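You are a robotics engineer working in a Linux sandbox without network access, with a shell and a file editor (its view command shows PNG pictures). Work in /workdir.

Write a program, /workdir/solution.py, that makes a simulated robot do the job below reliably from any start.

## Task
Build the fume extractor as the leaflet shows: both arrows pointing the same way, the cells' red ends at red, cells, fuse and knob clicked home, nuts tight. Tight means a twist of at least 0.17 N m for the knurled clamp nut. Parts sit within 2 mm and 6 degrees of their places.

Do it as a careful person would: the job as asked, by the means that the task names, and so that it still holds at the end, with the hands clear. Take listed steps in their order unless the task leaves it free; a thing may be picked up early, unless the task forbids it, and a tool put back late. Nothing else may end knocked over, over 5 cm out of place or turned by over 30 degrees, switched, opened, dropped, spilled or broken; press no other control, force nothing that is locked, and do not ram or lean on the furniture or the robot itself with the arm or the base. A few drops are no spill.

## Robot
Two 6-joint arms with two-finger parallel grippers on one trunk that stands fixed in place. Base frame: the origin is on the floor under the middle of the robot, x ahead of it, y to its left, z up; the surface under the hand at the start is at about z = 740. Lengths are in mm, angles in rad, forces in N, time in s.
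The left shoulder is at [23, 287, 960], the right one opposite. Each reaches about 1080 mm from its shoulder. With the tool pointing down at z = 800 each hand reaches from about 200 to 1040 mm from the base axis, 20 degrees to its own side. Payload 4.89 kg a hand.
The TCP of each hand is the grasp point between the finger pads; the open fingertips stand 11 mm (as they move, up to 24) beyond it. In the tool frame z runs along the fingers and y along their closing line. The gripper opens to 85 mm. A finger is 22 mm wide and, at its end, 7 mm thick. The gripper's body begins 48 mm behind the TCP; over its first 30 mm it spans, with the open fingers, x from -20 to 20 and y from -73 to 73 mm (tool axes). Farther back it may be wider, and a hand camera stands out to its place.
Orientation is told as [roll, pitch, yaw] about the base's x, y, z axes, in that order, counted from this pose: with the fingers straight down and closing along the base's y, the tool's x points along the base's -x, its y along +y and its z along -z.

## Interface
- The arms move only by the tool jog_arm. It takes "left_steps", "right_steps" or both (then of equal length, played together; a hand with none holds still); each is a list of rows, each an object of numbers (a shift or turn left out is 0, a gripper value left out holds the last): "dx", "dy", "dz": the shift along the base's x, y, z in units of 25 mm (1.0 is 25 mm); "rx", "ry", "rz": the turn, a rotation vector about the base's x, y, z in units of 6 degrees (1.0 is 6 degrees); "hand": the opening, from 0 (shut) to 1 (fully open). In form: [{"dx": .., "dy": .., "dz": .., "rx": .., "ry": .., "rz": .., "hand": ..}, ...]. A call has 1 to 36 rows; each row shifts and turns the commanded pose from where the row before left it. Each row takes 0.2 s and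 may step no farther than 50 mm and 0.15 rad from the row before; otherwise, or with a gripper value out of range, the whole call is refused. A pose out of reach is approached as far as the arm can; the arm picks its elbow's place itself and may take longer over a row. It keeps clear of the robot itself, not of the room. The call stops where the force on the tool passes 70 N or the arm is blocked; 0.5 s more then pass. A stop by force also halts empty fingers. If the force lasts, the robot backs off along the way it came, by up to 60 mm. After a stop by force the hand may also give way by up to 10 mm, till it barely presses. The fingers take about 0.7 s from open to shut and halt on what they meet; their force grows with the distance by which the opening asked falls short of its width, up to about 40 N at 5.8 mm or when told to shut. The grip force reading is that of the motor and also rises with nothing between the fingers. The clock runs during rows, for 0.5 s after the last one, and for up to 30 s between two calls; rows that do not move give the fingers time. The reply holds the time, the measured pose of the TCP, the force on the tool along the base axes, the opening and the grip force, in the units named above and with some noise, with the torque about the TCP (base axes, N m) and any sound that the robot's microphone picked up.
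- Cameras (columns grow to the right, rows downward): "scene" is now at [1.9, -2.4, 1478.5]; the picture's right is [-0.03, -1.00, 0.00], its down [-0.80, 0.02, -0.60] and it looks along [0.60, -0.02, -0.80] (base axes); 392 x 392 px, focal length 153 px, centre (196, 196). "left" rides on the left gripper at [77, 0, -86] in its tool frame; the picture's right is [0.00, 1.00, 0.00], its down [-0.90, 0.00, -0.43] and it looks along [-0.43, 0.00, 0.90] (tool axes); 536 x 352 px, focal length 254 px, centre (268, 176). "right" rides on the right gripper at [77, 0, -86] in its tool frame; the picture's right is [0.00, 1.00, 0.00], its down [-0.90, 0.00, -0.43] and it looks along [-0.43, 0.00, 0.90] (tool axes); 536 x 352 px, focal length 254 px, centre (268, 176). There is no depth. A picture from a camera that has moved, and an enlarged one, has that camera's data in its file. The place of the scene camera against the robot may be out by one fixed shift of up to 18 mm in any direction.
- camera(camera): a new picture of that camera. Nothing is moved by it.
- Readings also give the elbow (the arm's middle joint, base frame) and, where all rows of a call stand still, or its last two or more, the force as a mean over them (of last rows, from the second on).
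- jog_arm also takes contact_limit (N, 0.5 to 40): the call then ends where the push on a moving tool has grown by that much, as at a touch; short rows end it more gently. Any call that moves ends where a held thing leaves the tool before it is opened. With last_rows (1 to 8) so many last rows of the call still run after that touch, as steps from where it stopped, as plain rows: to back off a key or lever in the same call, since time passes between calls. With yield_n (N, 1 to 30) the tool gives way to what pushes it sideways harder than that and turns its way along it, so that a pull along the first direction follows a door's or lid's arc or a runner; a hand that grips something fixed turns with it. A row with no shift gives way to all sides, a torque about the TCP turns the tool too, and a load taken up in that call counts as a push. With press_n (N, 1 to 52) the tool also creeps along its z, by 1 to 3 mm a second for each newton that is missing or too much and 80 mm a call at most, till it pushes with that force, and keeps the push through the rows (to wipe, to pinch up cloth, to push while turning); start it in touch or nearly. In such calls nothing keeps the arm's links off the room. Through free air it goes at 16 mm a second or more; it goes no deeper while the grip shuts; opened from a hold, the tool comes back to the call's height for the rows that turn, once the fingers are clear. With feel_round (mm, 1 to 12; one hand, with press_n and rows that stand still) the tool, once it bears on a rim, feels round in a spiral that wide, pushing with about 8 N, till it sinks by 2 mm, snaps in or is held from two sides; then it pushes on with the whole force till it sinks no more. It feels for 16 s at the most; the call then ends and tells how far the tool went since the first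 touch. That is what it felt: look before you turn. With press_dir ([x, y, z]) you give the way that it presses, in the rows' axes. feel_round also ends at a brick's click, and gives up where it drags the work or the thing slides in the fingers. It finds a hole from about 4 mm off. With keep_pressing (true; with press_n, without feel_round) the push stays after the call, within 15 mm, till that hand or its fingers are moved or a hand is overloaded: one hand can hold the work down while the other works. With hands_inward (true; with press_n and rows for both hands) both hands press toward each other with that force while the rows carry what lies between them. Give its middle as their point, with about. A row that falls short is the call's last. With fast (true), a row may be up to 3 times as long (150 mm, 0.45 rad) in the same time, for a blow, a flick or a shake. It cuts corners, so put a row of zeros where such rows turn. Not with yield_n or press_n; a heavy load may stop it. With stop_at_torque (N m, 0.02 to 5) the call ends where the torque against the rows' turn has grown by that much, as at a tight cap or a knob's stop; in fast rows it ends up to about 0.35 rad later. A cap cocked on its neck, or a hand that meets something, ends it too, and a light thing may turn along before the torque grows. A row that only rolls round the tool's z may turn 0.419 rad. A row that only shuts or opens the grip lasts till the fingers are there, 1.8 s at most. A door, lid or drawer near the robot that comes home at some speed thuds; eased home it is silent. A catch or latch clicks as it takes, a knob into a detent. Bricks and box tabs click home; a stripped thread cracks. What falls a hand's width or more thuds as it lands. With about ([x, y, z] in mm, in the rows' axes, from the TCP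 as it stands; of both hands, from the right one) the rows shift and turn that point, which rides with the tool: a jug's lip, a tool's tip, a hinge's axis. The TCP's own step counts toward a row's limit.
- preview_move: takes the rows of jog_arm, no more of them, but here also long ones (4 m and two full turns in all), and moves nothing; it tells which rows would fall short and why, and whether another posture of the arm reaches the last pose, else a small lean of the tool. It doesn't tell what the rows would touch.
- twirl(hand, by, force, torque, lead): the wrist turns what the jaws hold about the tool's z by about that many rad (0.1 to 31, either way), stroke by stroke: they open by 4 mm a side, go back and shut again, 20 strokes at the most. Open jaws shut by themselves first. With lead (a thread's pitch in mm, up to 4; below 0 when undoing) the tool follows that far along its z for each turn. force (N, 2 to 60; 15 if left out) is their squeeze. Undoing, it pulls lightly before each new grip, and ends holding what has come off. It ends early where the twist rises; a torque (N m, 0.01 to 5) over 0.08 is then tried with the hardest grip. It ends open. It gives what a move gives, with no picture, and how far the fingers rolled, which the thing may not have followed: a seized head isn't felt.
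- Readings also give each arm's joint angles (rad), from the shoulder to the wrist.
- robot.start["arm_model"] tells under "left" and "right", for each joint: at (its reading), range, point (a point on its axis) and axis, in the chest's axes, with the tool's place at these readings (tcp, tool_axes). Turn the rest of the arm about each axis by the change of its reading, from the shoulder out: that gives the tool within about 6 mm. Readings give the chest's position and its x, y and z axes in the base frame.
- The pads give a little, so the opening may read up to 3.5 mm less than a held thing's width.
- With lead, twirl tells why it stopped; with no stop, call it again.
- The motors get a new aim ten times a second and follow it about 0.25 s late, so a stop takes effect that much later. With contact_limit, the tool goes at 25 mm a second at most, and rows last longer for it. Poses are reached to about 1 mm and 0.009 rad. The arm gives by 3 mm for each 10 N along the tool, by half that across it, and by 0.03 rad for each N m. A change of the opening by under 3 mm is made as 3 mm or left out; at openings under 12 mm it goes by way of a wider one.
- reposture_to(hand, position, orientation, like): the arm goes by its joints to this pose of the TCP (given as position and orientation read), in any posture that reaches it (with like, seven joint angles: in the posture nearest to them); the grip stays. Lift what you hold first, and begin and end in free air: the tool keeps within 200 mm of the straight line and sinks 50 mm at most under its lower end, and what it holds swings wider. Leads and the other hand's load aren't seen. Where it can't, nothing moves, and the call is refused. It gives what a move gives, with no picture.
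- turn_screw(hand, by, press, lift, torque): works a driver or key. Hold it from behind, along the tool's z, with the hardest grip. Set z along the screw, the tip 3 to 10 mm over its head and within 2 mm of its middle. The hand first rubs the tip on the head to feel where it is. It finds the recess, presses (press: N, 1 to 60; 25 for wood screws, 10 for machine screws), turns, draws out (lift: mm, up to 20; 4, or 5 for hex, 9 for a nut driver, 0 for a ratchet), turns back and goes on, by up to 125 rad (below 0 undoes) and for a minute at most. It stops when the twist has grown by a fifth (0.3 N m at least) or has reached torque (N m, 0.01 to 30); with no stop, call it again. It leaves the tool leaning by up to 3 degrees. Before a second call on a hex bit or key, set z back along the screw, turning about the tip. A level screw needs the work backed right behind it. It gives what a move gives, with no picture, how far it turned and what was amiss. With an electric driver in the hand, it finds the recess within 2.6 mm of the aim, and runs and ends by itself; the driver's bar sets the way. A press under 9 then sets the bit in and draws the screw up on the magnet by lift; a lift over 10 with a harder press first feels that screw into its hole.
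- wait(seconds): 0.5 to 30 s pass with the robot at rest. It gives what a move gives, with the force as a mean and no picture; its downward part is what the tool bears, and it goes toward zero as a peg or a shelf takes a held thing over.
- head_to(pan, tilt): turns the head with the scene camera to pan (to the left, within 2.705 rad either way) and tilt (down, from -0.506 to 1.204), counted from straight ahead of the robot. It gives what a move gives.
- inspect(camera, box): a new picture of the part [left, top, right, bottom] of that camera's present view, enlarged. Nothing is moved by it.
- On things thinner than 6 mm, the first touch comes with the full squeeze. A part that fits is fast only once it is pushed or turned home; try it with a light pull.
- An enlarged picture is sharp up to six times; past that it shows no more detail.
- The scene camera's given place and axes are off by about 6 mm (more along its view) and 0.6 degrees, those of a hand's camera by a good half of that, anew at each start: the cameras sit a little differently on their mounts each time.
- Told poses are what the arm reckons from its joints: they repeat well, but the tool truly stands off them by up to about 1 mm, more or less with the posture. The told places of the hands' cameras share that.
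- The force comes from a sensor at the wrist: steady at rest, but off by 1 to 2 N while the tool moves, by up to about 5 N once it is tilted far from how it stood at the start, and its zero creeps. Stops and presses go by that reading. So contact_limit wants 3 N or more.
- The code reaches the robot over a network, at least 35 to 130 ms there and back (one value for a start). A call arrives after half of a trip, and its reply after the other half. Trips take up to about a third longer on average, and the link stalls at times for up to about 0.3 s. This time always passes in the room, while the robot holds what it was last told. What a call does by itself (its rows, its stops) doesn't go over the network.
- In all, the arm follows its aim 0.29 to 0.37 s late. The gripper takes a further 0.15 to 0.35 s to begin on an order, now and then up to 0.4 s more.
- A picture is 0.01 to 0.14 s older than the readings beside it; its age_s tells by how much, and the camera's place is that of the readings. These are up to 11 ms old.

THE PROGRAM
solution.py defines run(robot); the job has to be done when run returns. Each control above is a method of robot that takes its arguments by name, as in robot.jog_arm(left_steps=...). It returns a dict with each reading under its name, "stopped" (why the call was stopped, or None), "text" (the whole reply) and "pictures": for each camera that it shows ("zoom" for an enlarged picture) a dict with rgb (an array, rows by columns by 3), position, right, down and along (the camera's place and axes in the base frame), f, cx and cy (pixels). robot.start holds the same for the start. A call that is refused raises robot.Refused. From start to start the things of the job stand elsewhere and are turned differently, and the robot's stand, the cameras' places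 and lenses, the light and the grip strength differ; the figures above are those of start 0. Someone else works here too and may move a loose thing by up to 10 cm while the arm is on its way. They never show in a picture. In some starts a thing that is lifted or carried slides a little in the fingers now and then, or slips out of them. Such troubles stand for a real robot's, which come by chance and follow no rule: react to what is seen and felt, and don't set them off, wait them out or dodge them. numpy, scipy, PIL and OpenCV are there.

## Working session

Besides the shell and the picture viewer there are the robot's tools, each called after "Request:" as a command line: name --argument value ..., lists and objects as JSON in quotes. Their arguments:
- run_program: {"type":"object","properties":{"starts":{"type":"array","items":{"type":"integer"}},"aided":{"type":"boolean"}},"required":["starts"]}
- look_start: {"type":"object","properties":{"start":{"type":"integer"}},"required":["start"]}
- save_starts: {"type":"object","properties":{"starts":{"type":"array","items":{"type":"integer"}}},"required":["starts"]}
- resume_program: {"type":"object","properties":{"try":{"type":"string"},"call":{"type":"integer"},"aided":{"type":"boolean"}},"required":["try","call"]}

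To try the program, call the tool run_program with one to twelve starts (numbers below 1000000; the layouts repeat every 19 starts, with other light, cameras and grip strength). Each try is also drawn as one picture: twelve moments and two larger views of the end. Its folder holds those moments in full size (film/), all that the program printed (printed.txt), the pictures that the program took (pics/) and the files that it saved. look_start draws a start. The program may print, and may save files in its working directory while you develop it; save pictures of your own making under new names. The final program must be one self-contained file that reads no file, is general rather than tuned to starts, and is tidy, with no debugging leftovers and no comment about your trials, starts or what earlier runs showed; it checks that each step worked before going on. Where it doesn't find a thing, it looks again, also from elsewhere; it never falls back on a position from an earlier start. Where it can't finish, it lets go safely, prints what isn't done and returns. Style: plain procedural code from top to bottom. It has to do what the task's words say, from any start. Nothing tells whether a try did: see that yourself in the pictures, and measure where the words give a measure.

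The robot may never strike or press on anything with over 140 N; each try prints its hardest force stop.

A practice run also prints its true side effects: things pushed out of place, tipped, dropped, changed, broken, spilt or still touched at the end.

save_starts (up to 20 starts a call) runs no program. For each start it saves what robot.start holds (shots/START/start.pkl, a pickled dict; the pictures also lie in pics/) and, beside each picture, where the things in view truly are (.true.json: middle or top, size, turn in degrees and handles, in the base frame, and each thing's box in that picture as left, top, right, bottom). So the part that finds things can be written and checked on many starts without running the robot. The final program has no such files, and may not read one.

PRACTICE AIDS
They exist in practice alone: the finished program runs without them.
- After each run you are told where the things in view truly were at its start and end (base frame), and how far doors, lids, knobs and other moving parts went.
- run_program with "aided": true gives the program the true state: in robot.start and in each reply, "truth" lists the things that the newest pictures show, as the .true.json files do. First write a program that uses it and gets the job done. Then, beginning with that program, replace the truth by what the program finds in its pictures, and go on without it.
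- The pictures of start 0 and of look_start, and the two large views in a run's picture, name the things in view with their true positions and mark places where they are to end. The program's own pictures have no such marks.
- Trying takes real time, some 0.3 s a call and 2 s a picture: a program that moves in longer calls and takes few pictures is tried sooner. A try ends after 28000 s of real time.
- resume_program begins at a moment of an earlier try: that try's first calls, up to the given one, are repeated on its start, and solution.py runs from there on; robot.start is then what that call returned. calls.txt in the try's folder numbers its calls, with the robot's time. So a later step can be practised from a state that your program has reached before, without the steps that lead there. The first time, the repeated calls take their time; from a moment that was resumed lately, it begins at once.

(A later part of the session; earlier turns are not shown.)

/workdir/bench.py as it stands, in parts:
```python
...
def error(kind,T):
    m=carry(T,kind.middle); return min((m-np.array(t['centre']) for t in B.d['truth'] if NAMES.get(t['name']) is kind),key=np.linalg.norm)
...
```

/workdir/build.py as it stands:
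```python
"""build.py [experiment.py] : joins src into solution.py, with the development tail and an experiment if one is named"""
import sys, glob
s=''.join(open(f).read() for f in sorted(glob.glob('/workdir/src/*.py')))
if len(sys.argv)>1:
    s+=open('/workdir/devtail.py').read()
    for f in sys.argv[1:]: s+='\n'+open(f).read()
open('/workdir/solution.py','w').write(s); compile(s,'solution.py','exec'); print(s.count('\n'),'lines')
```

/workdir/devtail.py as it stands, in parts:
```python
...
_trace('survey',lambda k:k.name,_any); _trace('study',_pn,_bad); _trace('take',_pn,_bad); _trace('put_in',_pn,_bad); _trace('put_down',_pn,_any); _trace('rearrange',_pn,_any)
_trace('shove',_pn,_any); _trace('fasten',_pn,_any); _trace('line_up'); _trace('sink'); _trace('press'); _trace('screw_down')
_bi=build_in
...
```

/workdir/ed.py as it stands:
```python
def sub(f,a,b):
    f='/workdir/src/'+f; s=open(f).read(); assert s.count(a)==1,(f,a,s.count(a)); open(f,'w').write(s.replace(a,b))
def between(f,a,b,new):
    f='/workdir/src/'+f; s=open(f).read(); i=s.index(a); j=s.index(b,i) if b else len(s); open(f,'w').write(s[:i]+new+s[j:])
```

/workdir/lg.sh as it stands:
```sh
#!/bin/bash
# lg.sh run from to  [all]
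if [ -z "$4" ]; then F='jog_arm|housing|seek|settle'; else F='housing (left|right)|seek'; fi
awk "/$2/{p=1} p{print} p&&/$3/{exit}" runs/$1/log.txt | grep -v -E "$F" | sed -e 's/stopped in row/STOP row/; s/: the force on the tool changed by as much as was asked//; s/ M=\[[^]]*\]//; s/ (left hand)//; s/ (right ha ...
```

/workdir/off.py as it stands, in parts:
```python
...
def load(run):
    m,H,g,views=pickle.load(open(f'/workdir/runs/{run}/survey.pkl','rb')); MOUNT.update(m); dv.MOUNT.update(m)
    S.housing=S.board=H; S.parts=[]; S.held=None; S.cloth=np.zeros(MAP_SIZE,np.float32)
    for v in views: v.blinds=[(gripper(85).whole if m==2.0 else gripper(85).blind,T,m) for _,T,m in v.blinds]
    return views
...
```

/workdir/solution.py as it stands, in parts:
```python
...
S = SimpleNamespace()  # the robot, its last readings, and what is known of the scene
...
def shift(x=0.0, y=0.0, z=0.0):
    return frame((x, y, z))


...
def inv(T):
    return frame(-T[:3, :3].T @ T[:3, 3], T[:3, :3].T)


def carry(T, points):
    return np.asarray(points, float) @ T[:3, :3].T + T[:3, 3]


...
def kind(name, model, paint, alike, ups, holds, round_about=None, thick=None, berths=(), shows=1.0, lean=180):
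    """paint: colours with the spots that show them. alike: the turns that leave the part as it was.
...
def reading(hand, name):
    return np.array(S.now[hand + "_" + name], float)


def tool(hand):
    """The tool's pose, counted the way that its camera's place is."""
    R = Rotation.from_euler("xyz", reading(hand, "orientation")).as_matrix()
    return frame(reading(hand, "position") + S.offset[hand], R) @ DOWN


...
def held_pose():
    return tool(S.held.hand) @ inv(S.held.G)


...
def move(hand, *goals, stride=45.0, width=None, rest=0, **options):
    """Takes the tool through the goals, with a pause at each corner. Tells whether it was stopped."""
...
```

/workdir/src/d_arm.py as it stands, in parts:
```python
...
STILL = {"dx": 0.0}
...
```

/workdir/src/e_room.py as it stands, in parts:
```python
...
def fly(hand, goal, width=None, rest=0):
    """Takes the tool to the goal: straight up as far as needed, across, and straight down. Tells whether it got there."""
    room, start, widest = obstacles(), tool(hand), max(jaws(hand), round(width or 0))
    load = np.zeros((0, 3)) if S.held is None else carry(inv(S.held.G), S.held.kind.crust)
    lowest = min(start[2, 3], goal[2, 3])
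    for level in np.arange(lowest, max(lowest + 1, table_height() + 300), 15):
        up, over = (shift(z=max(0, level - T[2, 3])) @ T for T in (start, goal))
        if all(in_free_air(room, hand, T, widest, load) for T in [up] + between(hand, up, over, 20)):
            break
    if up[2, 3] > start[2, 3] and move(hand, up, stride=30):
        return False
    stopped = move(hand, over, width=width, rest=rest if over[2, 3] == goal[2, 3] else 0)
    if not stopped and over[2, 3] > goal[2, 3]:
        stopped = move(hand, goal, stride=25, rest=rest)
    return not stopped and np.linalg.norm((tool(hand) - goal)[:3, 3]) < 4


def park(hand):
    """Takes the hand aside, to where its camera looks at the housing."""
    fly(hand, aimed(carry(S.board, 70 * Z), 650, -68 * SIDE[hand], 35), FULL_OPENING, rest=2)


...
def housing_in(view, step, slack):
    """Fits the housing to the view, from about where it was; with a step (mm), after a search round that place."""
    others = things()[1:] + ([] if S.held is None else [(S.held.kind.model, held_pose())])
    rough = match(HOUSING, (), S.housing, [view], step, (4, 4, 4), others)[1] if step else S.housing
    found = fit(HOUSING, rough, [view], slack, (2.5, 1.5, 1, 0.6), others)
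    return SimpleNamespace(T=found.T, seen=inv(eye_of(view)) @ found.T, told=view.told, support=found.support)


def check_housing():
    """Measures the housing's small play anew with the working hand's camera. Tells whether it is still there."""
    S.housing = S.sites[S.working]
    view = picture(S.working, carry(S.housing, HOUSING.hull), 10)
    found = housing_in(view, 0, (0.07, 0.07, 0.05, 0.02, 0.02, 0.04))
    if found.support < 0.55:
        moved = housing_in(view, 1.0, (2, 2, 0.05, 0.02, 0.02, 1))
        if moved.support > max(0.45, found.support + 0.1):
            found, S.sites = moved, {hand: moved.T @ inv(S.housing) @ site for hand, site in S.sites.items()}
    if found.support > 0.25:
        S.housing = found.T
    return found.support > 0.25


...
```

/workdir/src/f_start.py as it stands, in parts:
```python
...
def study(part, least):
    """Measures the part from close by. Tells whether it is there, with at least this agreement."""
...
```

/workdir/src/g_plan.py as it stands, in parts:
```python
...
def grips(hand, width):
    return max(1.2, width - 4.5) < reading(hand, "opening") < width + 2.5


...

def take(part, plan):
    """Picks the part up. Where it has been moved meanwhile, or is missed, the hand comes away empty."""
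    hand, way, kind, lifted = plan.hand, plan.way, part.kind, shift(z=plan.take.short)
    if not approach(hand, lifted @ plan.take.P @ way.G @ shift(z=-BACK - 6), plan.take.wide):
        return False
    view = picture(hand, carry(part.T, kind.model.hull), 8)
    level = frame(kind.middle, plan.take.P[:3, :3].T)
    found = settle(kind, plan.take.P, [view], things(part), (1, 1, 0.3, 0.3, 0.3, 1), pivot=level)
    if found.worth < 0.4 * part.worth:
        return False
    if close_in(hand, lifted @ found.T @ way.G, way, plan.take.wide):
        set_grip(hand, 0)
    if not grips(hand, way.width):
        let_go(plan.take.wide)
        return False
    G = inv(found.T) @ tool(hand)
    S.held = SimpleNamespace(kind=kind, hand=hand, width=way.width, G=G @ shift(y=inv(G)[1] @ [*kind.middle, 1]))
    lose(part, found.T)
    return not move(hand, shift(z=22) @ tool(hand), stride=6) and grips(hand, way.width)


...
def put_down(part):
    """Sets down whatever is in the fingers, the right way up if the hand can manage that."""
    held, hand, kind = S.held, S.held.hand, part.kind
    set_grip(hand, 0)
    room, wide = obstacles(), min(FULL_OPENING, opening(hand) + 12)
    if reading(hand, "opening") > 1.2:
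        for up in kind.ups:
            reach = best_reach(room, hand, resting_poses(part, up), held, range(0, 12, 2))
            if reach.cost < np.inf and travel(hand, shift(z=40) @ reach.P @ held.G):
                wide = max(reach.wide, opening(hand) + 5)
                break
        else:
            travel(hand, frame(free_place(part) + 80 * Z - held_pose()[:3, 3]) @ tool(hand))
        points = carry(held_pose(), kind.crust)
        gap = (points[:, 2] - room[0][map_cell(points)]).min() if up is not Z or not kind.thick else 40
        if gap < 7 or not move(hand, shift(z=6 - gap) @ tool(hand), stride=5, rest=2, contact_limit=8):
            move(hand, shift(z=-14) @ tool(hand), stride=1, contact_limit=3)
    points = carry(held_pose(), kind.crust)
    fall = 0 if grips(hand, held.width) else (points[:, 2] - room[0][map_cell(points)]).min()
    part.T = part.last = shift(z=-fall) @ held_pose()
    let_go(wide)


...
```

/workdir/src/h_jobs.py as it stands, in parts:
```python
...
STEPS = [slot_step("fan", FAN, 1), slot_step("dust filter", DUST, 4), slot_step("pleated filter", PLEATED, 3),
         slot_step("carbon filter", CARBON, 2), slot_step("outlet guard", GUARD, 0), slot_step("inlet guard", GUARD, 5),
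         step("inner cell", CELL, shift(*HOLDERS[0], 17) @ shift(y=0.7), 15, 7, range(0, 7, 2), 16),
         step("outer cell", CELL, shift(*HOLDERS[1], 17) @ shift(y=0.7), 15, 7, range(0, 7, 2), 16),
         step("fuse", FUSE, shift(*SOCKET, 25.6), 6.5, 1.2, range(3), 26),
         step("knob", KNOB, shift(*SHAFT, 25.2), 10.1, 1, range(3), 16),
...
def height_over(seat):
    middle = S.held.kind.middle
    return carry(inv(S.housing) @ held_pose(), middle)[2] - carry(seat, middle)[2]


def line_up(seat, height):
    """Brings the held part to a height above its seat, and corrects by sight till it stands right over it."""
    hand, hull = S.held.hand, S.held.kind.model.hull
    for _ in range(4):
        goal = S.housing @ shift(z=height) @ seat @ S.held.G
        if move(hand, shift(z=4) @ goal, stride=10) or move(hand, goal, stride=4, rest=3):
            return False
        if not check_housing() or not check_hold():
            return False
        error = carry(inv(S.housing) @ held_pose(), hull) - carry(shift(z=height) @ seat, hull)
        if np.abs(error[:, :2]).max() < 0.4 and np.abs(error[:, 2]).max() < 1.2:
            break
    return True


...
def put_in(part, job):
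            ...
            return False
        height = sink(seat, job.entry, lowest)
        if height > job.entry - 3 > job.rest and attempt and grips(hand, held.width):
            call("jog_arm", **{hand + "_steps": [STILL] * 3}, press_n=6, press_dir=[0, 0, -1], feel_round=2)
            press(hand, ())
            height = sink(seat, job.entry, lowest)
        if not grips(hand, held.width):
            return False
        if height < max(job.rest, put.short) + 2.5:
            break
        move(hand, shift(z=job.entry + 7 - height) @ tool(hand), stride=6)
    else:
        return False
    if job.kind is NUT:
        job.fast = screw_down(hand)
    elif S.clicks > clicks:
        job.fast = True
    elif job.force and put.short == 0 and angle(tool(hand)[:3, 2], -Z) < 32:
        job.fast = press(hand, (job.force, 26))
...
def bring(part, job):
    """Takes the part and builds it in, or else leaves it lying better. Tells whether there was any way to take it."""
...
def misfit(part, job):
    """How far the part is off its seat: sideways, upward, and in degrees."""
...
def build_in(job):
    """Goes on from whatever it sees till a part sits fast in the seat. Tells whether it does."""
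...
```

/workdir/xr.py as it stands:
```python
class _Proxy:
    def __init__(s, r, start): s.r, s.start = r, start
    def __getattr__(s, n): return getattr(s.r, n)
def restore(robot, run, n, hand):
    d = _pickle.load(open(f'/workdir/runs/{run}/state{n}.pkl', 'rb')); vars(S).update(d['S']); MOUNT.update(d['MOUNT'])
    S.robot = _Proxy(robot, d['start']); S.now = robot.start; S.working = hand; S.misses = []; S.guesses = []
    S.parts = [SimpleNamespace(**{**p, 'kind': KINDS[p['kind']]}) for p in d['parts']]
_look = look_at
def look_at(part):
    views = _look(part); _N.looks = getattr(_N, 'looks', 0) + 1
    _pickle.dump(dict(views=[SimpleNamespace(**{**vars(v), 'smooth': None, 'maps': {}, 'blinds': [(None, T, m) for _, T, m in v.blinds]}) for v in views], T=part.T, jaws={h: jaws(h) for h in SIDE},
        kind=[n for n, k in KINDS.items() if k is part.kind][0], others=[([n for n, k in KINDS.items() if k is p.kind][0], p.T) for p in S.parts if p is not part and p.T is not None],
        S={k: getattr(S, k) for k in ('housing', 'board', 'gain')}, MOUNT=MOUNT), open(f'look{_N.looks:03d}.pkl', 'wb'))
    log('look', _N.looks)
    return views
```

```bash
cd /workdir && cat > /tmp/e1.py <<'E'
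exec(open('/workdir/ed.py').read())
between('e_room.py','    found = housing_in(view, 0, (0.07','    if found.support > 0.25:\n        S.housing = found.T','''    found = housing_in(view, 0, (0.25, 0.25, 0.08, 0.02, 0.02, 0.12))
''')
sub('e_room.py','''    return not stopped and np.linalg.norm((tool(hand) - goal)[:3, 3]) < 4
''','''    S.idle_force = reading(hand, "contact_force")
    return not stopped and np.linalg.norm((tool(hand) - goal)[:3, 3]) < 4


def felt(hand):
    """The force on the resting tool, counted from what it read in free air."""
    return reading(hand, "contact_force") - S.idle_force
''')
sub('g_plan.py','''def take(part, plan):''','''def caught():
    """Whether a light pull shows that the held part is fast in the housing, which would come along if it were lifted."""
    hand = S.held.hand
    start = tool(hand)
    if np.abs(carry(inv(S.housing) @ held_pose(), S.held.kind.middle)[:2]).max() > 80:
        return False
    move(hand, shift(z=5) @ start, stride=2, rest=3)
    fast = felt(hand)[2] < -3.5
    if fast:
        move(hand, start, stride=2)
    return fast


def take(part, plan):''')
sub('g_plan.py','''    return not move(hand, shift(z=22) @ tool(hand), stride=6) and grips(hand, way.width)''','''    return not caught() and not move(hand, shift(z=22) @ tool(hand), stride=6) and grips(hand, way.width)''')
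sub('g_plan.py','''    if reading(hand, "opening") > 1.2:
        for up''','''    if reading(hand, "opening") > 1.2 and not caught():
        for up''')
sub('h_jobs.py','''    """Brings the held part to a height above its seat, and corrects by sight till it stands right over it."""''','''    """Brings the held part to a height above its seat, and corrects by sight till it stands right over it or touches."""''')
sub('h_jobs.py','''        if np.abs(error[:, :2]).max() < 0.4 and np.abs(error[:, 2]).max() < 1.2:''','''        if (np.abs(error) < (0.4, 0.4, 1.2)).all() or np.linalg.norm(felt(hand)) > 3:''')
sub('h_jobs.py','''        if height < max(job.rest, put.short) + 2.5:
            break
        move(hand, shift(z=job.entry + 7 - height) @ tool(hand), stride=6)''','''        if height < max(job.rest, put.short) + 2.5 or caught():
            break
        move(hand, shift(z=job.entry + 7 - height_over(seat)) @ tool(hand), stride=6)''')
E
python3 /tmp/e1.py && python3 build.py && python3 unused.py && grep -n -A9 "^def check_housing" solution.py
sed -i "s/_trace('shove',_pn,_any);/_trace('caught',loud=lambda r:bool(r)); _trace('shove',_pn,_any);/" devtail.py
cat > x7.py <<'E'
def run(robot):
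    restore(robot, '024_start65', 12, 'left'); _N.most = 4
    d = _pickle.load(open('/workdir/runs/024_start65/state1.pkl', 'rb'))
    # a wrong housing height on purpose, to try the light pull
    S.sites = {h: T @ shift(z=-4) for h, T in d['S']['sites'].items()}
    _ch = check_housing
    def fixed():
        S.housing = S.sites[S.working]; return True
    globals()['check_housing'] = fixed
    _pi = put_in
    def once(part, job):
        r = _pi(part, job); globals()['check_housing'] = _ch; S.sites = d['S']['sites']; return r
    globals()['put_in'] = once
    try: print(build_in(STEPS[12])); park(S.working)
    finally: print('t', round(S.now['time']), 'cpu', round(_time.process_time()), 'notes', ' '.join(_N.notes))
E
python3 build.py xr.py x7.py
```

```text
1788 lines
unused []
dups []
long lines []
[]
970:def check_housing():
971-    """Measures the housing's small play anew with the working hand's camera. Tells whether it is still there."""
972-    S.housing = S.sites[S.working]
973-    view = picture(S.working, carry(S.housing, HOUSING.hull), 10)
974-    found = housing_in(view, 0, (0.25, 0.25, 0.08, 0.02, 0.02, 0.12))
975-    if found.support > 0.25:
976-        S.housing = found.T
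977-    return found.support > 0.25
978-
979-
1910 lines
```

Request:
resume_program --try "024_start65" --call 561

```text
start 65: the program ran to its end; ended at 1290 s after 91 calls; force stops 0; side effects: none; picture: runs/025_start65/film.png
truly, at the start (base frame, mm): wire guard middle [593.0, 105.0, 780.0], turned 0.0 degrees; dust filter middle [695.0, 105.0, 780.0], turned 0.0 degrees; pleated filter middle [785.0, 105.0, 780.0], turned 0.0 degrees; carbon filter middle [549.0, 105.0, 780.0], turned 0.0 degrees; fan insert middle [643.0, 105.0, 780.0], turned 0.0 degrees; wire guard middle [739.0, 105.0, 780.0], turned 0.0 degrees; duct cover middle [739.0, -215.0, 771.0], turned 0.0 degrees; lithium cell middle [635.0, -215.0, 763.0], turned -90.0 degrees; knurled clamp nut middle [457.0, -220.0, 748.0], turned 129.0 degrees; lithium cell middle [595.0, -215.0, 763.0], turned -90.0 degrees; knurled clamp nut middle [550.0, -320.0, 748.0], turned 16.0 degrees; flat fuse middle [530.0, -92.0, 752.0], turned 92.0 degrees; speed control knob middle [500.0, -113.0, 748.0], turned -35.0 degrees; extractor housing middle [673.0, -55.0, 787.0], turned -90.0 degrees; extractor kit board middle [671.0, -55.0, 752.0], turned -90.0 degrees; yellow towel middle [661.0, 331.0, 762.0], its own corners [[713.0, 442.0, 747.0], [617.0, 430.0, 741.0], [600.0, 373.0, 749.0], [739.0, 239.0, 741.0]], 20% lying open
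truly, at the end (base frame, mm): wire guard middle [704.0, 8.0, 785.0], turned 90.0 degrees; dust filter middle [704.0, -10.0, 785.0], turned 90.0 degrees; pleated filter middle [704.0, -33.0, 785.0], turned 90.0 degrees; carbon filter middle [704.0, -60.0, 785.0], turned 90.0 degrees; fan insert middle [704.0, -91.0, 785.0], turned -90.0 degrees; wire guard middle [705.0, -119.0, 785.0], turned 90.0 degrees; duct cover middle [705.0, -55.0, 829.0], turned 90.0 degrees; lithium cell middle [645.0, -19.0, 768.0], turned -90.0 degrees; knurled clamp nut middle [665.0, -113.0, 828.0], turned -123.0 degrees; lithium cell middle [612.0, -19.0, 768.0], turned -90.0 degrees; knurled clamp nut middle [744.0, 3.0, 828.0], turned 149.0 degrees; flat fuse middle [623.0, -83.0, 786.0], turned 91.0 degrees; speed control knob middle [623.0, -113.0, 784.0], turned 24.0 degrees; teal t-shirt middle [618.0, -629.0, 786.0], its own corners (two of the hem, then the upper outer ends) [[519.0, -586.0, 742.0], [551.0, -605.0, 741.0], [521.0, -669.0, 770.0], [521.0, -654.0, 744.0]], the middle of its top edge [676.0, -650.0, 818.0], 12% lying open; yellow towel middle [661.0, 331.0, 762.0], its own corners [[713.0, 442.0, 747.0], [617.0, 430.0, 741.0], [600.0, 373.0, 749.0], [739.0, 239.0, 741.0]], 20% lying open
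True
t 1290 cpu 18 notes put_in(nut) put_down(nut)
```

```bash
cd /workdir && W=200 ./lg.sh 025_start65 '>> put_in' 'done far' all | grep -v -E "inspect|settle|TWIRL" | head -90
```

```text
[1029.6 c12] >> put_in nut
[1031.5 c13]    jog_arm 4  r p=[-122.7 -264.5  146.8] o=[ 0.  -0.2  0.6] F=[-0.8, -0.3, -0.5] w=23.2 g=33.9 
[1034.9 c14]    jog_arm 9  r p=[ 72.3  56.5 144.9] o=[ 0.2 -0.5 30.1] F=[0.4, 0.2, -0.5] w=23.2 g=33.2 
[1037.1 c15]    jog_arm 3  r p=[ 71.1  59.2 121.3] o=[ 0.2 -0.5 30.1] F=[-0.7, -0.7, -0.9] w=23.2 g=33.9 
[1037.1 c17] hold True change in tool [ 0.02 -0.04  0.05 -0.01 -0.03 -0.01]
[1037.1 c17] >> line_up 
[1038.9 c18]    jog_arm 2  r p=[ 71.3  58.2 111.6] o=[-0.3 -0.3 30.1] F=[-0.4, 0.2, -0.1] w=23.2 g=33.6 
[1040.4 c19]    jog_arm 4  r p=[ 71.5  58.4 107.5] o=[-0.2 -0.3 30.1] F=[0.1, 0.9, -0.7] w=22.8 g=33.7 
[1040.4 c21] hold True change in tool [ 0.01  0.   -0.01 -0.   -0.08 -0.01]
[1040.4 c21] << line_up True
[1040.4 c21] >> sink 
[1042.5 c22]    jog_arm 9 {'cl': 4} r p=[ 71.3  58.1 107.7] o=[-0.4 -0.3 30.1] F=[-0.8, 1.0, -0.3] w=22.8 g=34.0 STOP row 4
[1042.5 c22] << sink 7.8289593587942505
[1042.5 c22] >> caught 
[1044.4 c23]    jog_arm 6  r p=[ 71.3  57.4 112.7] o=[-0.2 -0.3 30.1] F=[-0.2, -0.2, -0.6] w=22.4 g=33.3 
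[1044.4 c23] << caught False
[1045.3 c24]    jog_arm 1  r p=[ 71.3  57.4 112.6] o=[-0.2 -0.3 30.1] F=[-0.1, -0.5, -0.5] w=22.4 g=33.7 
[1045.3 c24] >> line_up 
[1046.3 c25]    jog_arm 1  r p=[ 71.5  58.3 111.6] o=[-0.3 -0.2 30.1] F=[-0.8, -0.7, -0.4] w=22.4 g=33.2 
[1047.8 c26]    jog_arm 4  r p=[ 71.5  58.  108. ] o=[ 0.3 -0.5 30.1] F=[-1.1, 2.5, 1.6] w=22.4 g=33.7 
[1047.8 c28] hold True change in tool [-0.34  0.01 -0.16  0.01  0.23 -0.01]
[1047.8 c28] << line_up True
[1047.8 c28] >> sink 
[1049.8 c29]    jog_arm 9 {'cl': 4} r p=[ 71.7  57.7 107.7] o=[ 0.5 -0.4 30. ] F=[-1.6, 0.7, 1.0] w=22.4 g=33.7 STOP row 4
[1049.8 c29] << sink 7.94124275946659
[1049.8 c29] >> caught 
[1051.8 c30]    jog_arm 6  r p=[ 71.4  57.5 112.9] o=[ 0.5 -0.4 30.1] F=[-0.3, -0.5, -1.2] w=22.4 g=34.1 
[1051.8 c30] << caught False
[1052.7 c31]    jog_arm 1  r p=[ 71.4  57.5 111.9] o=[ 0.5 -0.4 30.1] F=[-0.4, 0.4, -1.0] w=22.4 g=33.7 
[1052.7 c31] >> line_up 
[1053.6 c32]    jog_arm 1  r p=[ 71.7  57.5 111.1] o=[-0.3 -0.6 30.1] F=[-0.6, -0.2, -0.6] w=22.4 g=33.7 
[1055.2 c33]    jog_arm 4  r p=[ 70.6  57.9 107.5] o=[ 0.  -0.2 30.1] F=[0.6, 0.9, -1.1] w=22.4 g=33.9 
[1055.2 c35] hold True change in tool [-0.01  0.   -0.02  0.   -0.04 -0.01]
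[1056.8 c36]    jog_arm 1  r p=[ 71.3  57.9 112.3] o=[-0.3 -0.6 30. ] F=[-0.1, 0.1, -0.1] w=22.4 g=33.4 
[1058.5 c37]    jog_arm 5  r p=[ 71.   58.1 108.2] o=[-0.2 -0.6 30. ] F=[-0.8, -0.5, -0.9] w=22.4 g=33.2 
[1058.5 c39] hold True change in tool [-0.05 -0.01  0.01  0.    0.11 -0.01]
[1060.4 c40]    jog_arm 1  r p=[ 70.7  57.7 111.7] o=[ 0.2 -0.9 30.5] F=[-0.7, 0.1, -0.9] w=22.4 g=33.7 
[1062.1 c41]    jog_arm 5  r p=[ 71.   57.6 107.6] o=[ 0.1 -0.1 30. ] F=[-0.8, 0.4, 1.8] w=22.4 g=33.8 
[1062.1 c43] hold True change in tool [-0.03 -0.01  0.01  0.    0.1  -0.01]
[1062.1 c43] << line_up True
[1062.1 c43] >> sink 
[1064.4 c44]    jog_arm 10 {'cl': 4} r p=[ 71.   57.6 107.8] o=[ 0.1  0.  30. ] F=[-1.2, 0.3, 0.8] w=22.4 g=33.4 STOP row 5
[1064.4 c44] << sink 8.065230240733811
[1064.4 c44] >> caught 
[1066.3 c45]    jog_arm 6  r p=[ 71.3  57.5 112.7] o=[ 0.1 -0.1 30. ] F=[0.1, -0.2, -0.4] w=22.4 g=33.6 
[1066.3 c45] << caught False
[1067.3 c46]    jog_arm 1  r p=[ 71.3  57.4 111.6] o=[ 0.1 -0.1 30. ] F=[-0.4, 0.9, -0.2] w=22.4 g=34.0 
[1067.3 c46] << put_in False
[1067.3 c46] >> put_down nut
[1068.2 c47]    jog_arm 1  r p=[ 71.4  57.4 111.7] o=[ 0.1 -0.1 30. ] F=[-0.5, 0.6, 0.0] w=22.4 g=33.6 
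[1068.2 c47] >> caught 
[1070.2 c48]    jog_arm 6  r p=[ 71.4  57.5 116.9] o=[ 0.1 -0.1 30. ] F=[-0.7, -0.3, -0.7] w=22.4 g=33.3 
[1070.2 c48] << caught False
[1071.4 c49]    jog_arm 1  r p=[ 71.3  57.7 123.2] o=[ 0.1 -0.1 30. ] F=[-0.9, -0.2, -0.4] w=22.4 g=33.6 
[1073.7 c50]    jog_arm 7  r p=[-230.3   49.4  123.3] o=[ 0.  -0.4 30. ] F=[-0.6, 0.3, 0.1] w=22.4 g=34.1 
[1075.0 c51]    jog_arm 3  r p=[-229.9   49.8   63.5] o=[ 0.  -0.4 30. ] F=[-0.3, 0.4, 0.5] w=22.4 g=33.8 
[1077.5 c52]    jog_arm 9 {'cl': 8} r p=[-230.    49.8   29.9] o=[ 0.  -0.4 30. ] F=[-1.2, -0.5, 0.7] w=22.4 g=33.3 
[1080.0 c53]    jog_arm 14 {'cl': 3} r p=[-230.    49.7   24. ] o=[ 0.  -0.4 30. ] F=[-1.5, 0.3, 0.0] w=22.4 g=34.3 STOP row 9
[1081.3 c54]    jog_arm 1  r p=[-230.    49.7   24. ] o=[ 0.  -0.4 30. ] F=[-1.2, 0.3, -0.2] w=35.1 g=0.1 
[1082.4 c55]    jog_arm 2  r p=[-230.1   49.6   37.6] o=[ 0.  -0.4 30. ] F=[0.1, 0.2, -0.8] w=35.1 g=0.0 
[1082.4 c55] << put_down None
[1082.4 c55] >> study nut
[1083.8 c56]    jog_arm 1  r p=[-230.1   49.6   52.5] o=[ 0.  -0.4 30. ] F=[-0.9, 0.6, -0.6] w=35.1 g=0.1 
[1085.9 c57]    jog_arm 7  r p=[-236.8   50.2   78.3] o=[  0.1 -15.2  -0.1] F=[-0.1, -0.2, -1.4] w=35.1 g=0.1 
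[1089.8 c59]    jog_arm 14  r p=[-229.3   55.6   77.9] o=[ -0.2 -15.1 -89.9] F=[0.6, 0.3, -0.3] w=35.1 g=0.0 
[1089.8 c60] look 2
[1089.8 c60] recognise nut 2 w 0.93 sup 0.93 col 1.00 n 318 at [-229.12   50.1    -1.97] up [-0. -0.  1.] 0.4s o018_r_nut.jpg
[1089.8 c60] recognise nut 2 w 0.92 sup 0.93 col 0.99 n 318 at [-229.12   50.1    -1.97] up [ 0. -0.  1.] 2.1s o019_r_nut.jpg
[1089.8 c60] << study True
[1089.8 c60] plan nut 0.1s cost 6.1 left hold 1/10 take 2.0 short 0 wide 35
[1089.8 c60] >> take nut
[1098.4 c61]    jog_arm 26  r p=[-162.1 -398.3  407.1] o=[  0.1 -35.   68.1] F=[-1.9, 0.6, -0.7] w=85.3 g=0.1 
[1102.3 c62]    jog_arm 11  l p=[-228.6   50.3   78.2] o=[  0.    0.1 -23.1] F=[0.2, -1.0, 0.8] w=35.1 g=0.1 
[1105.9 c63]    jog_arm 10 {'cl': 10} l p=[-229.4   49.8   43.2] o=[  0.    0.1 -23.1] F=[0.1, -0.9, 0.8] w=35.1 g=0.1 
[1107.0 c65]    jog_arm 1  l p=[-229.1   50.    37.1] o=[  0.    0.1 -23.1] F=[0.1, -1.1, 1.0] w=35.1 g=0.0 
[1109.1 c66]    jog_arm 7 {'cl': 6} l p=[-229.5   49.8   24.2] o=[  0.2  -0.4 -23.6] F=[-1.0, -0.7, 0.5] w=35.1 g=0.1 
[1110.5 c67]    jog_arm 1  l p=[-229.5   49.8   24.3] o=[  0.2  -0.4 -23.6] F=[-0.3, -0.7, 0.4] w=23.2 g=34.0 
[1110.5 c67] >> caught 
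[1110.5 c67] << caught False
[1112.0 c68]    jog_arm 4  l p=[-229.5   49.9   45.9] o=[  0.2  -0.4 -23.6] F=[-0.4, -0.9, -0.1] w=23.2 g=33.4 
[1112.0 c68] << take True
[1112.0 c68] >> put_in nut
[1113.6 c69]    jog_arm 3  l p=[-229.1   50.   121.6] o=[  0.2  -0.4 -23.6] F=[-0.3, -1.3, 0.7] w=23.2 g=33.4 
[1116.1 c70]    jog_arm 9  l p=[ 71.2  58.  120.3] o=[  0.4  -0.5 -30. ] F=[-0.2, -1.2, 0.5] w=23.2 g=34.0 
[1116.1 c73] hold True change in tool [ 0.22 -0.05 -0.17 -0.02 -0.1  -0.  ]
[1116.1 c73] >> line_up 
[1118.1 c74]    jog_arm 1  l p=[ 71.4  57.8 112.3] o=[  0.1   0.  -30.5] F=[0.0, -1.2, 0.5] w=23.2 g=34.0 
[1119.8 c75]    jog_arm 5  l p=[ 71.5  57.7 108.2] o=[  0.4  -0.5 -30.5] F=[-0.1, -0.4, 0.5] w=23.2 g=33.7 
[1119.8 c78] hold True change in tool [ 0.11 -0.01 -0.17 -0.02  0.04  0.  ]
[1119.8 c78] << line_up True
```

```bash
cd /workdir && tail -3 runs/024_start60/calls.txt && grep "done far" runs/024_start60/log.txt && cat > x7.py <<'E'
def run(robot):
    d1 = _pickle.load(open('/workdir/runs/024_start60/state1.pkl', 'rb'))
    restore(robot, '024_start60', 13, 'left'); _N.most = 4; S.sites = d1['S']['sites']; S.housing = S.sites['left']
    try:
        for k in (12, 9, 7):
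            job = STEPS[k]; part = min((p for p in S.parts if p.kind is job.kind), key=lambda p: misfit(p, job)[0]); part.built = False
            study(part, 0.5); bring(part, job)
            print(build_in(job))
        park(S.working)
    finally: print('t', round(S.now['time']), 'cpu', round(_time.process_time()), 'notes', ' '.join(_N.notes))
E
python3 build.py xr.py x7.py
```

```text
652 1255.4 s inspect
653 1257.9 s inspect
654 1261.6 s jog_arm
[1255.3 c653] ======= done far nut True [0.7  0.06 0.08]
1905 lines
```

Request:
resume_program --try "024_start60" --call 653

```text
start 60: the program crashed; ended at 1895 s after 301 calls; force stops 0; side effects: none; picture: runs/026_start60/film.png
truly, at the start (base frame, mm): wire guard middle [643.0, 155.0, 780.0], turned 0.0 degrees; dust filter middle [745.0, 155.0, 780.0], turned 0.0 degrees; pleated filter middle [835.0, 155.0, 780.0], turned 0.0 degrees; carbon filter middle [599.0, 155.0, 780.0], turned 0.0 degrees; fan insert middle [836.0, 62.0, 780.0], turned -12.0 degrees; wire guard middle [789.0, 155.0, 780.0], turned 0.0 degrees; duct cover middle [781.0, -215.0, 767.0], turned 98.0 degrees; lithium cell middle [685.0, -165.0, 763.0], turned -90.0 degrees; knurled clamp nut middle [599.0, -145.0, 758.0], turned -90.0 degrees; lithium cell middle [645.0, -165.0, 763.0], turned -90.0 degrees; knurled clamp nut middle [507.0, -199.0, 748.0], turned -102.0 degrees; flat fuse middle [573.0, -33.0, 752.0], turned 115.0 degrees; speed control knob middle [520.0, -51.0, 748.0], turned 112.0 degrees; extractor housing middle [723.0, -5.0, 787.0], turned -90.0 degrees; yellow towel middle [711.0, 381.0, 762.0], its own corners [[763.0, 492.0, 747.0], [667.0, 480.0, 741.0], [650.0, 423.0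, 749.0], [789.0, 289.0, 741.0]], 20% lying open; extractor kit board middle [721.0, -5.0, 752.0], turned -90.0 degrees
truly, at the end (base frame, mm): wire guard middle [599.0, 2.0, 792.0], turned 141.0 degrees; duct cover middle [546.0, 44.0, 829.0], turned -38.0 degrees; lithium cell middle [486.0, 17.0, 763.0], turned -39.0 degrees; knurled clamp nut middle [567.0, -23.0, 833.0], turned 71.0 degrees; lithium cell middle [461.0, -10.0, 770.0], turned -31.0 degrees; knurled clamp nut middle [526.0, 111.0, 822.0], turned 87.0 degrees; flat fuse middle [521.0, -40.0, 787.0], turned 142.0 degrees; speed control knob middle [544.0, -58.0, 789.0], turned -157.0 degrees; yellow towel middle [711.0, 381.0, 762.0], its own corners [[763.0, 492.0, 747.0], [667.0, 480.0, 741.0], [650.0, 423.0, 749.0], [789.0, 289.0, 741.0]], 20% lying open; extractor kit board middle [722.0, -5.0, 752.0], turned -90.0 degrees; extractor leaflet middle [993.0, 34.0, 873.0], turned -90.0 degrees; extractor housing middle [530.0, 17.0, 787.0], turned -39.0 degrees; teal t-shirt middle [668.0, -579.0, 786.0], its own corners (two of the hem, then the upper outer ends) [[569.0, -536.0, 742.0], [601.0, -555.0, 741.0], [571.0, -619.0, 770.0], [571.0, -604.0, 744.0]], the middle of its top edge [726.0, -600.0, 818.0], 12% lying open
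True
True
t 1894 cpu 200 notes caught() take(nut) caught() put_down(nut) fasten(nut) caught() take(knob) caught() put_down(knob) fasten(knob) fasten(cell) fasten(cell) fasten(cell) caught() take(cell) put_down(cell) study(cell) survey(cell) study(cell) survey(cell) study(cell) survey(cell) study(cell) survey(cell) take(cell) study(cell) survey(cell)
Traceback (most recent call last):
  File "solution.py", line 1903, in run
    print(build_in(job))
          ~~~~~~~~^^^^^
  File "solution.py", line 1870, in build_in
    log('=======',job.name); before=[id(p) for p in S.parts if p.built]; r=_bi(job)
                                                                           ~~~^^^^^
  File "solution.py", line 1757, in build_in
    survey(job.kind)
    ~~~~~~^^^^^^^^^^
  File "solution.py", line 1862, in g
    if name=='survey' and sum(n.startswith('survey') for n in _N.notes)>getattr(_N,'most',6): raise SystemError('too many surveys')
                                                                                              ^^^^^^^^^^^^^^^^^^^^^^^^^^^^^^^^^^^^^
SystemError: too many surveys
```

```bash
cd /workdir && W=200 ./lg.sh 026_start60 '>> take' 'survey cell' all | grep -v -E "inspect|settle|TWIRL|look" | awk '/caught|take|put_down|fasten|recognise cell|plan|done|put_in|hold/ || (p>0) {print; p--} />> caught/{p=2}' | head -150
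```

```text
[1265.8 c4] >> take nut
[1278.9 c10] >> caught 
[1280.8 c11]    jog_arm 6  l p=[ 71.5  58.1 101.1] o=[ 0.1 -0.2 -7.2] F=[-2.2, -0.3, -5.2] w=24.0 g=41.4 
[1282.0 c12]    jog_arm 2  l p=[ 71.5  58.1 101.1] o=[ 0.2 -0.2 -7.2] F=[-2.9, 0.4, -2.3] w=24.0 g=41.1 
[1282.0 c12] << caught True
[1282.0 c12] << take False
[1282.0 c12] >> put_down nut
[1282.9 c13] >> caught 
[1284.9 c14]    jog_arm 6  l p=[ 71.1  57.8 103.1] o=[ 0.2 -0.1 -7.2] F=[-2.8, -0.1, -8.5] w=24.0 g=42.0 
[1286.1 c15]    jog_arm 2  l p=[ 71.2  57.9 103.1] o=[ 0.1  0.  -7.2] F=[-5.2, -1.1, -4.5] w=24.0 g=42.1 
[1286.1 c15] << caught True
[1289.4 c17] << put_down None
[1296.2 c23] >> fasten nut
[1320.9 c29] << fasten None
[1328.2 c35] ======= done far nut True [ 0.12 -0.66  0.09]
[1340.6 c42] plan knob 1.6s cost 28.0 left hold 5/10 take 8.8 short 0 wide 32
[1340.6 c42] >> take knob
[1353.9 c48] >> caught 
[1355.8 c49]    jog_arm 6  l p=[-60.7 -70.6  55. ] o=[   0.1   45.  -130.3] F=[1.8, 3.5, -2.4] w=19.6 g=42.0 
[1357.2 c50]    jog_arm 3  l p=[-61.  -71.5  51.3] o=[   0.1   45.3 -130.3] F=[0.7, 3.1, -0.4] w=19.6 g=41.6 
[1357.2 c50] << caught True
[1357.2 c50] << take False
[1357.2 c50] >> put_down knob
[1358.1 c51] >> caught 
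[1360.2 c52]    jog_arm 6  l p=[-60.5 -71.   55.7] o=[   0.1   45.  -130.3] F=[0.6, 3.8, -2.6] w=19.6 g=41.8 
[1361.5 c53]    jog_arm 3  l p=[-61.4 -71.5  51.6] o=[   0.1   45.3 -130.4] F=[1.7, 4.2, -1.1] w=19.6 g=41.5 
[1361.5 c53] << caught True
[1364.4 c55] << put_down None
[1377.0 c63] >> fasten knob
[1400.8 c73] << fasten None
[1407.4 c79] ======= done knob True [ 0.43 -0.19  0.08]
[1417.7 c83] recognise cell 2 w 0.87 sup 0.93 col 0.85 n 317 at [-59.98  36.04  18.88] up [0.42 0.   0.91] 0.5s o022_r_cell.jpg
[1417.7 c83] recognise cell 2 w 0.89 sup 0.94 col 0.88 n 315 at [-59.97  36.02  18.84] up [0.63 0.   0.77] 3.0s o023_r_cell.jpg
[1417.7 c83] plan cell 0.6s cost 12.1 left hold 0/6 take 5.9 short 0 wide 30
[1417.7 c83] >> take cell
[1431.3 c89] >> caught 
[1433.3 c90]    jog_arm 6  l p=[-67.2  37.1  39.7] o=[ 20.3   0.6 -89.9] F=[1.2, 0.4, -3.1] w=18.0 g=42.4 
[1433.3 c90] << caught False
[1434.8 c91] << take True
[1434.8 c91] >> put_in cell
[1438.2 c97] hold True change in tool [ 0.3   0.04  0.27 -0.    0.1   0.14]
[1441.8 c102] hold True change in tool [ 0.   -0.01  0.01  0.   -0.04  0.12]
[1445.2 c107] hold True change in tool [-2.12  0.1   2.01  0.05  0.01  0.19]
[1448.3 c112] hold True change in tool [ 0.08  0.01 -0.    0.   -0.05  0.04]
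[1462.5 c119] << put_in True
[1471.1 c124] recognise cell 2 w 0.82 sup 0.87 col 0.89 n 339 at [-61.63  38.44  24.06] up [0.65 0.01 0.76] 0.5s o034_r_cell.jpg
[1471.1 c124] recognise cell 2 w 0.82 sup 0.87 col 0.89 n 339 at [-61.63  38.44  24.06] up [0.65 0.01 0.76] 3.0s o035_r_cell.jpg
[1471.1 c125] >> fasten cell
[1493.6 c133] << fasten None
[1500.2 c138] recognise cell 2 w 0.80 sup 0.87 col 0.86 n 337 at [-61.28  38.09  23.57] up [0.54 0.01 0.84] 0.5s o037_r_cell.jpg
[1500.2 c138] recognise cell 2 w 0.80 sup 0.87 col 0.86 n 337 at [-61.28  38.09  23.58] up [0.54 0.01 0.84] 3.2s o038_r_cell.jpg
[1500.2 c139] >> fasten cell
[1523.0 c147] << fasten None
[1529.6 c152] recognise cell 2 w 0.80 sup 0.87 col 0.87 n 337 at [-60.84  37.96  23.59] up [0.69 0.01 0.72] 0.5s o040_r_cell.jpg
[1529.6 c152] recognise cell 2 w 0.83 sup 0.88 col 0.89 n 334 at [-60.89  37.95  23.55] up [0.6  0.01 0.8 ] 3.0s o041_r_cell.jpg
[1529.6 c153] >> fasten cell
[1552.1 c161] << fasten None
[1558.7 c166] recognise cell 2 w 0.76 sup 0.84 col 0.86 n 339 at [-60.41  37.86  23.56] up [0.67 0.02 0.74] 0.5s o043_r_cell.jpg
[1558.7 c166] recognise cell 2 w 0.76 sup 0.84 col 0.86 n 338 at [-60.42  37.87  23.62] up [0.54 0.02 0.84] 3.0s o044_r_cell.jpg
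[1558.7 c167] plan cell 0.2s cost 11.3 left hold 0/6 take 5.2 short 0 wide 30
[1558.7 c167] >> take cell
[1571.8 c173] >> caught 
[1573.7 c174]    jog_arm 6  l p=[-67.9  38.6  45. ] o=[ 19.6   1.3 -90. ] F=[0.6, 0.5, -3.3] w=18.4 g=41.8 
[1574.8 c175]    jog_arm 2  l p=[-68.3  39.   42. ] o=[ 19.6   1.3 -90.1] F=[0.0, 0.3, -0.9] w=18.4 g=41.7 
[1574.8 c175] << caught True
[1574.8 c175] << take False
[1574.8 c175] >> put_down cell
[1575.7 c176] >> caught 
[1577.8 c177]    jog_arm 6  l p=[-68.4  39.   46.3] o=[ 19.6   1.3 -90. ] F=[1.7, 0.0, -2.9] w=18.0 g=42.0 
[1577.8 c177] << caught False
[1587.0 c183] << put_down None
[1594.5 c188] recognise cell 2 w 0.76 sup 0.84 col 0.85 n 430 at [-261.41   -4.9    20.2 ] up [-0.14  0.14  0.98] 0.5s o047_r_cell.jpg
[1594.5 c188] recognise cell 2 w 0.77 sup 0.85 col 0.85 n 430 at [-261.41   -4.89   20.2 ] up [-0.11  0.14  0.98] 2.3s o048_r_cell.jpg
[1594.5 c188] recognise cell 2 w 0.79 sup 0.86 col 0.87 n 432 at [-261.32   -4.92   20.12] up [ 0.89  0.14 -0.44] 6.8s o049_r_cell.jpg
[1612.0 c192] recognise cell 2 w 0.76 sup 0.85 col 0.83 n 432 at [-261.52   -4.72   20.13] up [-0.12  0.14  0.98] 0.6s o051_r_cell.jpg
[1612.0 c192] recognise cell 2 w 0.76 sup 0.85 col 0.83 n 432 at [-261.52   -4.72   20.13] up [-0.12  0.14  0.98] 2.3s o052_r_cell.jpg
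[1612.0 c192] recognise cell 2 w 0.79 sup 0.84 col 0.89 n 435 at [-261.59   -4.73   20.22] up [ 0.95  0.14 -0.27] 6.8s o053_r_cell.jpg
```

```bash
cd /workdir && grep -h "======= done" runs/017*/log.txt runs/02[24]*/log.txt | python3 -c "
import sys,re,collections,numpy as np
D=collections.defaultdict(list)
for l in sys.stdin:
    m=re.search(r'done (.*) True \[(.*)\]',l)
    if m: D[m[1]].append(np.array(m[2].split(),float))
for k,v in D.items():
    v=np.array(v); print(k,len(v),'side',v[:,0].max(),'up',v[:,1].min(),v[:,1].max(),'tilt',v[:,2].max())
"
cat > x7.py <<'E'
def run(robot):
    r = robot.jog_arm(left_steps=[{'dz': 0.2}, STILL, STILL, STILL]); print(r['text']); print([k for k in r])
    for n in (2, 3, 3, 3, 6, 6, 6):
        r = robot.jog_arm(left_steps=[{'dz': 0.1}] + [STILL] * n); print(n, {k: v for k, v in r.items() if 'left' in k and 'force' in k})
    for n in range(4):
        r = robot.wait(seconds=1); print('wait', {k: v for k, v in r.items() if 'left' in k and 'force' in k})
E
python3 build.py xr.py x7.py
```

```text
fan 18 side 0.56 up -0.72 0.41 tilt 0.64
dust filter 18 side 1.46 up -0.8 0.55 tilt 1.55
pleated filter 17 side 1.75 up -0.65 0.79 tilt 2.78
carbon filter 17 side 1.4 up -2.13 0.64 tilt 2.44
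outlet guard 17 side 0.79 up -1.08 0.46 tilt 1.13
inlet guard 17 side 0.75 up -0.93 0.36 tilt 0.62
inner cell 17 side 0.55 up -0.34 0.54 tilt 0.79
outer cell 17 side 0.52 up -0.37 0.61 tilt 1.1
fuse 17 side 1.22 up -0.26 0.86 tilt 2.11
knob 17 side 0.99 up -0.8 0.17 tilt 0.15
cover 17 side 0.91 up -1.17 0.68 tilt 1.56
near nut 17 side 0.83 up -1.35 1.47 tilt 0.22
far nut 15 side 0.98 up -2.29 0.27 tilt 0.15
1901 lines
```

Request:
resume_program --try "024_start60" --call 653

```text
start 60: the program ran to its end; ended at 1278 s after 12 calls; force stops 0; side effects: none; picture: runs/027_start60/film.png
truly, at the start (base frame, mm): wire guard middle [643.0, 155.0, 780.0], turned 0.0 degrees; dust filter middle [745.0, 155.0, 780.0], turned 0.0 degrees; pleated filter middle [835.0, 155.0, 780.0], turned 0.0 degrees; carbon filter middle [599.0, 155.0, 780.0], turned 0.0 degrees; fan insert middle [836.0, 62.0, 780.0], turned -12.0 degrees; wire guard middle [789.0, 155.0, 780.0], turned 0.0 degrees; duct cover middle [781.0, -215.0, 767.0], turned 98.0 degrees; lithium cell middle [685.0, -165.0, 763.0], turned -90.0 degrees; knurled clamp nut middle [599.0, -145.0, 758.0], turned -90.0 degrees; lithium cell middle [645.0, -165.0, 763.0], turned -90.0 degrees; knurled clamp nut middle [507.0, -199.0, 748.0], turned -102.0 degrees; flat fuse middle [573.0, -33.0, 752.0], turned 115.0 degrees; speed control knob middle [520.0, -51.0, 748.0], turned 112.0 degrees; extractor housing middle [723.0, -5.0, 787.0], turned -90.0 degrees; yellow towel middle [711.0, 381.0, 762.0], its own corners [[763.0, 492.0, 747.0], [667.0, 480.0, 741.0], [650.0, 423.0, 749.0], [789.0, 289.0, 741.0]], 20% lying open; extractor kit board middle [721.0, -5.0, 752.0],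 turned -90.0 degrees
truly, at the end (base frame, mm): wire guard middle [756.0, 59.0, 785.0], turned 90.0 degrees; dust filter middle [756.0, 40.0, 785.0], turned 90.0 degrees; fan insert middle [756.0, -40.0, 785.0], turned -90.0 degrees; wire guard middle [756.0, -68.0, 785.0], turned 90.0 degrees; duct cover middle [755.0, -5.0, 829.0], turned -90.0 degrees; lithium cell middle [695.0, 32.0, 768.0], turned -90.0 degrees; knurled clamp nut middle [716.0, -62.0, 828.0], turned 19.0 degrees; lithium cell middle [662.0, 32.0, 768.0], turned -90.0 degrees; knurled clamp nut middle [795.0, 54.0, 828.0], turned 37.0 degrees; flat fuse middle [673.0, -32.0, 786.0], turned 91.0 degrees; speed control knob middle [673.0, -62.0, 784.0], turned 150.0 degrees; extractor housing middle [723.0, -4.0, 787.0], turned -90.0 degrees; extractor kit board middle [721.0, -5.0, 752.0], turned -90.0 degrees; extractor leaflet middle [993.0, 34.0, 873.0], turned -90.0 degrees; yellow towel middle [711.0, 381.0, 762.0], its own corners [[763.0, 492.0, 747.0], [667.0, 480.0, 741.0], [650.0, 423.0, 749.0], [789.0, 289.0, 741.0]], 20% lying open; teal t-shirt middle [668.0, -579.0, 786.0], its own corners (two of the hem, then the upper outer ends) [[569.0, -536.0, 742.0], [601.0, -555.0, 741.0], [571.0, -619.0, 770.0], [571.0, -604.0, 744.0]], the middle of its top edge [726.0, -600.0, 818.0], 12% lying open
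03, -0.263, -1.567]
left_contact_force: [0.8, -0.6, -0.6]
left_mean force: [0.87, -0.72, -0.62]
left_ft_torque: [0.07, 0.11, -0.05]
left_opening: 36.4
left_grip_force: 0.0
left_joint angles: [0.215, 0.808, 0.0, 1.066, 1.937, 1.314, -1.346]
left_elbow: [359.1, 347.7, 1253.9]
right_position: [560.8, -405.5, 1153.5]
right_orientation: [-0.003, -0.606, 1.19]
right_contact_force: [2.1, 0.0, 1.6]
right_mean force: [2.11, -0.01, 1.76]
right_ft_torque: [-0.11, 0.31, 0.21]
right_opening: 85.2
right_grip_force: 0.0
right_joint angles: [-0.541, -0.113, 0.0, 1.733, 1.513, 0.974, -1.763]
right_elbow: [21.9, -388.9, 1381.9]
left joints allow a turn about the tool's z of: [1.571, -4.363]
chest position: [0.1, 0.0, 960.1]
chest axes: [[1.0, 0.0, 0.0], [0.0, 1.0, 0.0], [0.0, 0.0, 1.0]]
head pan, tilt: [-0.007, 0.637]
['stopped', 'text', 'time', 'left_position', 'left_orientation', 'left_contact_force', 'left_mean force', 'left_ft_torque', 'left_opening', 'left_grip_force', 'left_joint angles', 'left_elbow', 'right_position', 'right_orientation', 'right_contact_force', 'right_mean force', 'right_ft_torque', 'right_opening', 'right_grip_force', 'right_joint angles', 'right_elbow', "left joints allow a turn about the tool's z of", 'chest position', 'chest axes', 'head pan, tilt', 'pictures']
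2 {'left_contact_force': [1.0, -0.5, -0.9], 'left_mean force': [1.1, -0.47, -0.97], 'left_grip_force': 0.0}
3 {'left_contact_force': [1.3, -0.7, -1.3], 'left_mean force': [1.25, -0.64, -1.21], 'left_grip_force': 0.0}
3 {'left_contact_force': [0.8, -1.0, -1.0], 'left_mean force': [0.97, -0.8, -1.02], 'left_grip_force': 0.1}
3 {'left_contact_force': [1.4, -0.1, -1.0], 'left_mean force': [1.24, -0.16, -1.02], 'left_grip_force': 0.1}
6 {'left_contact_force': [1.3, -0.6, -1.0], 'left_mean force': [1.17, -0.62, -0.7], 'left_grip_force': 0.1}
6 {'left_contact_force': [1.3, -0.8, -0.8], 'left_mean force': [1.22, -0.67, -0.85], 'left_grip_force': 0.0}
6 {'left_contact_force': [1.2, -0.3, -1.2], 'left_mean force': [1.25, -0.29, -1.0], 'left_grip_force': 0.1}
wait {'left_contact_force': [1.3, -0.1, -1.0], 'left_mean force': [1.22, -0.28, -0.98], 'left_grip_force': 0.0}
wait {'left_contact_force': [1.5, -0.1, -1.0], 'left_mean force': [1.21, -0.26, -0.98], 'left_grip_force': 0.1}
wait {'left_contact_force': [1.2, -0.4, -0.7], 'left_mean force': [1.23, -0.25, -0.97], 'left_grip_force': 0.0}
wait {'left_contact_force': [1.2, -0.3, -1.1], 'left_mean force': [1.22, -0.25, -0.98], 'left_grip_force': 0.1}
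```

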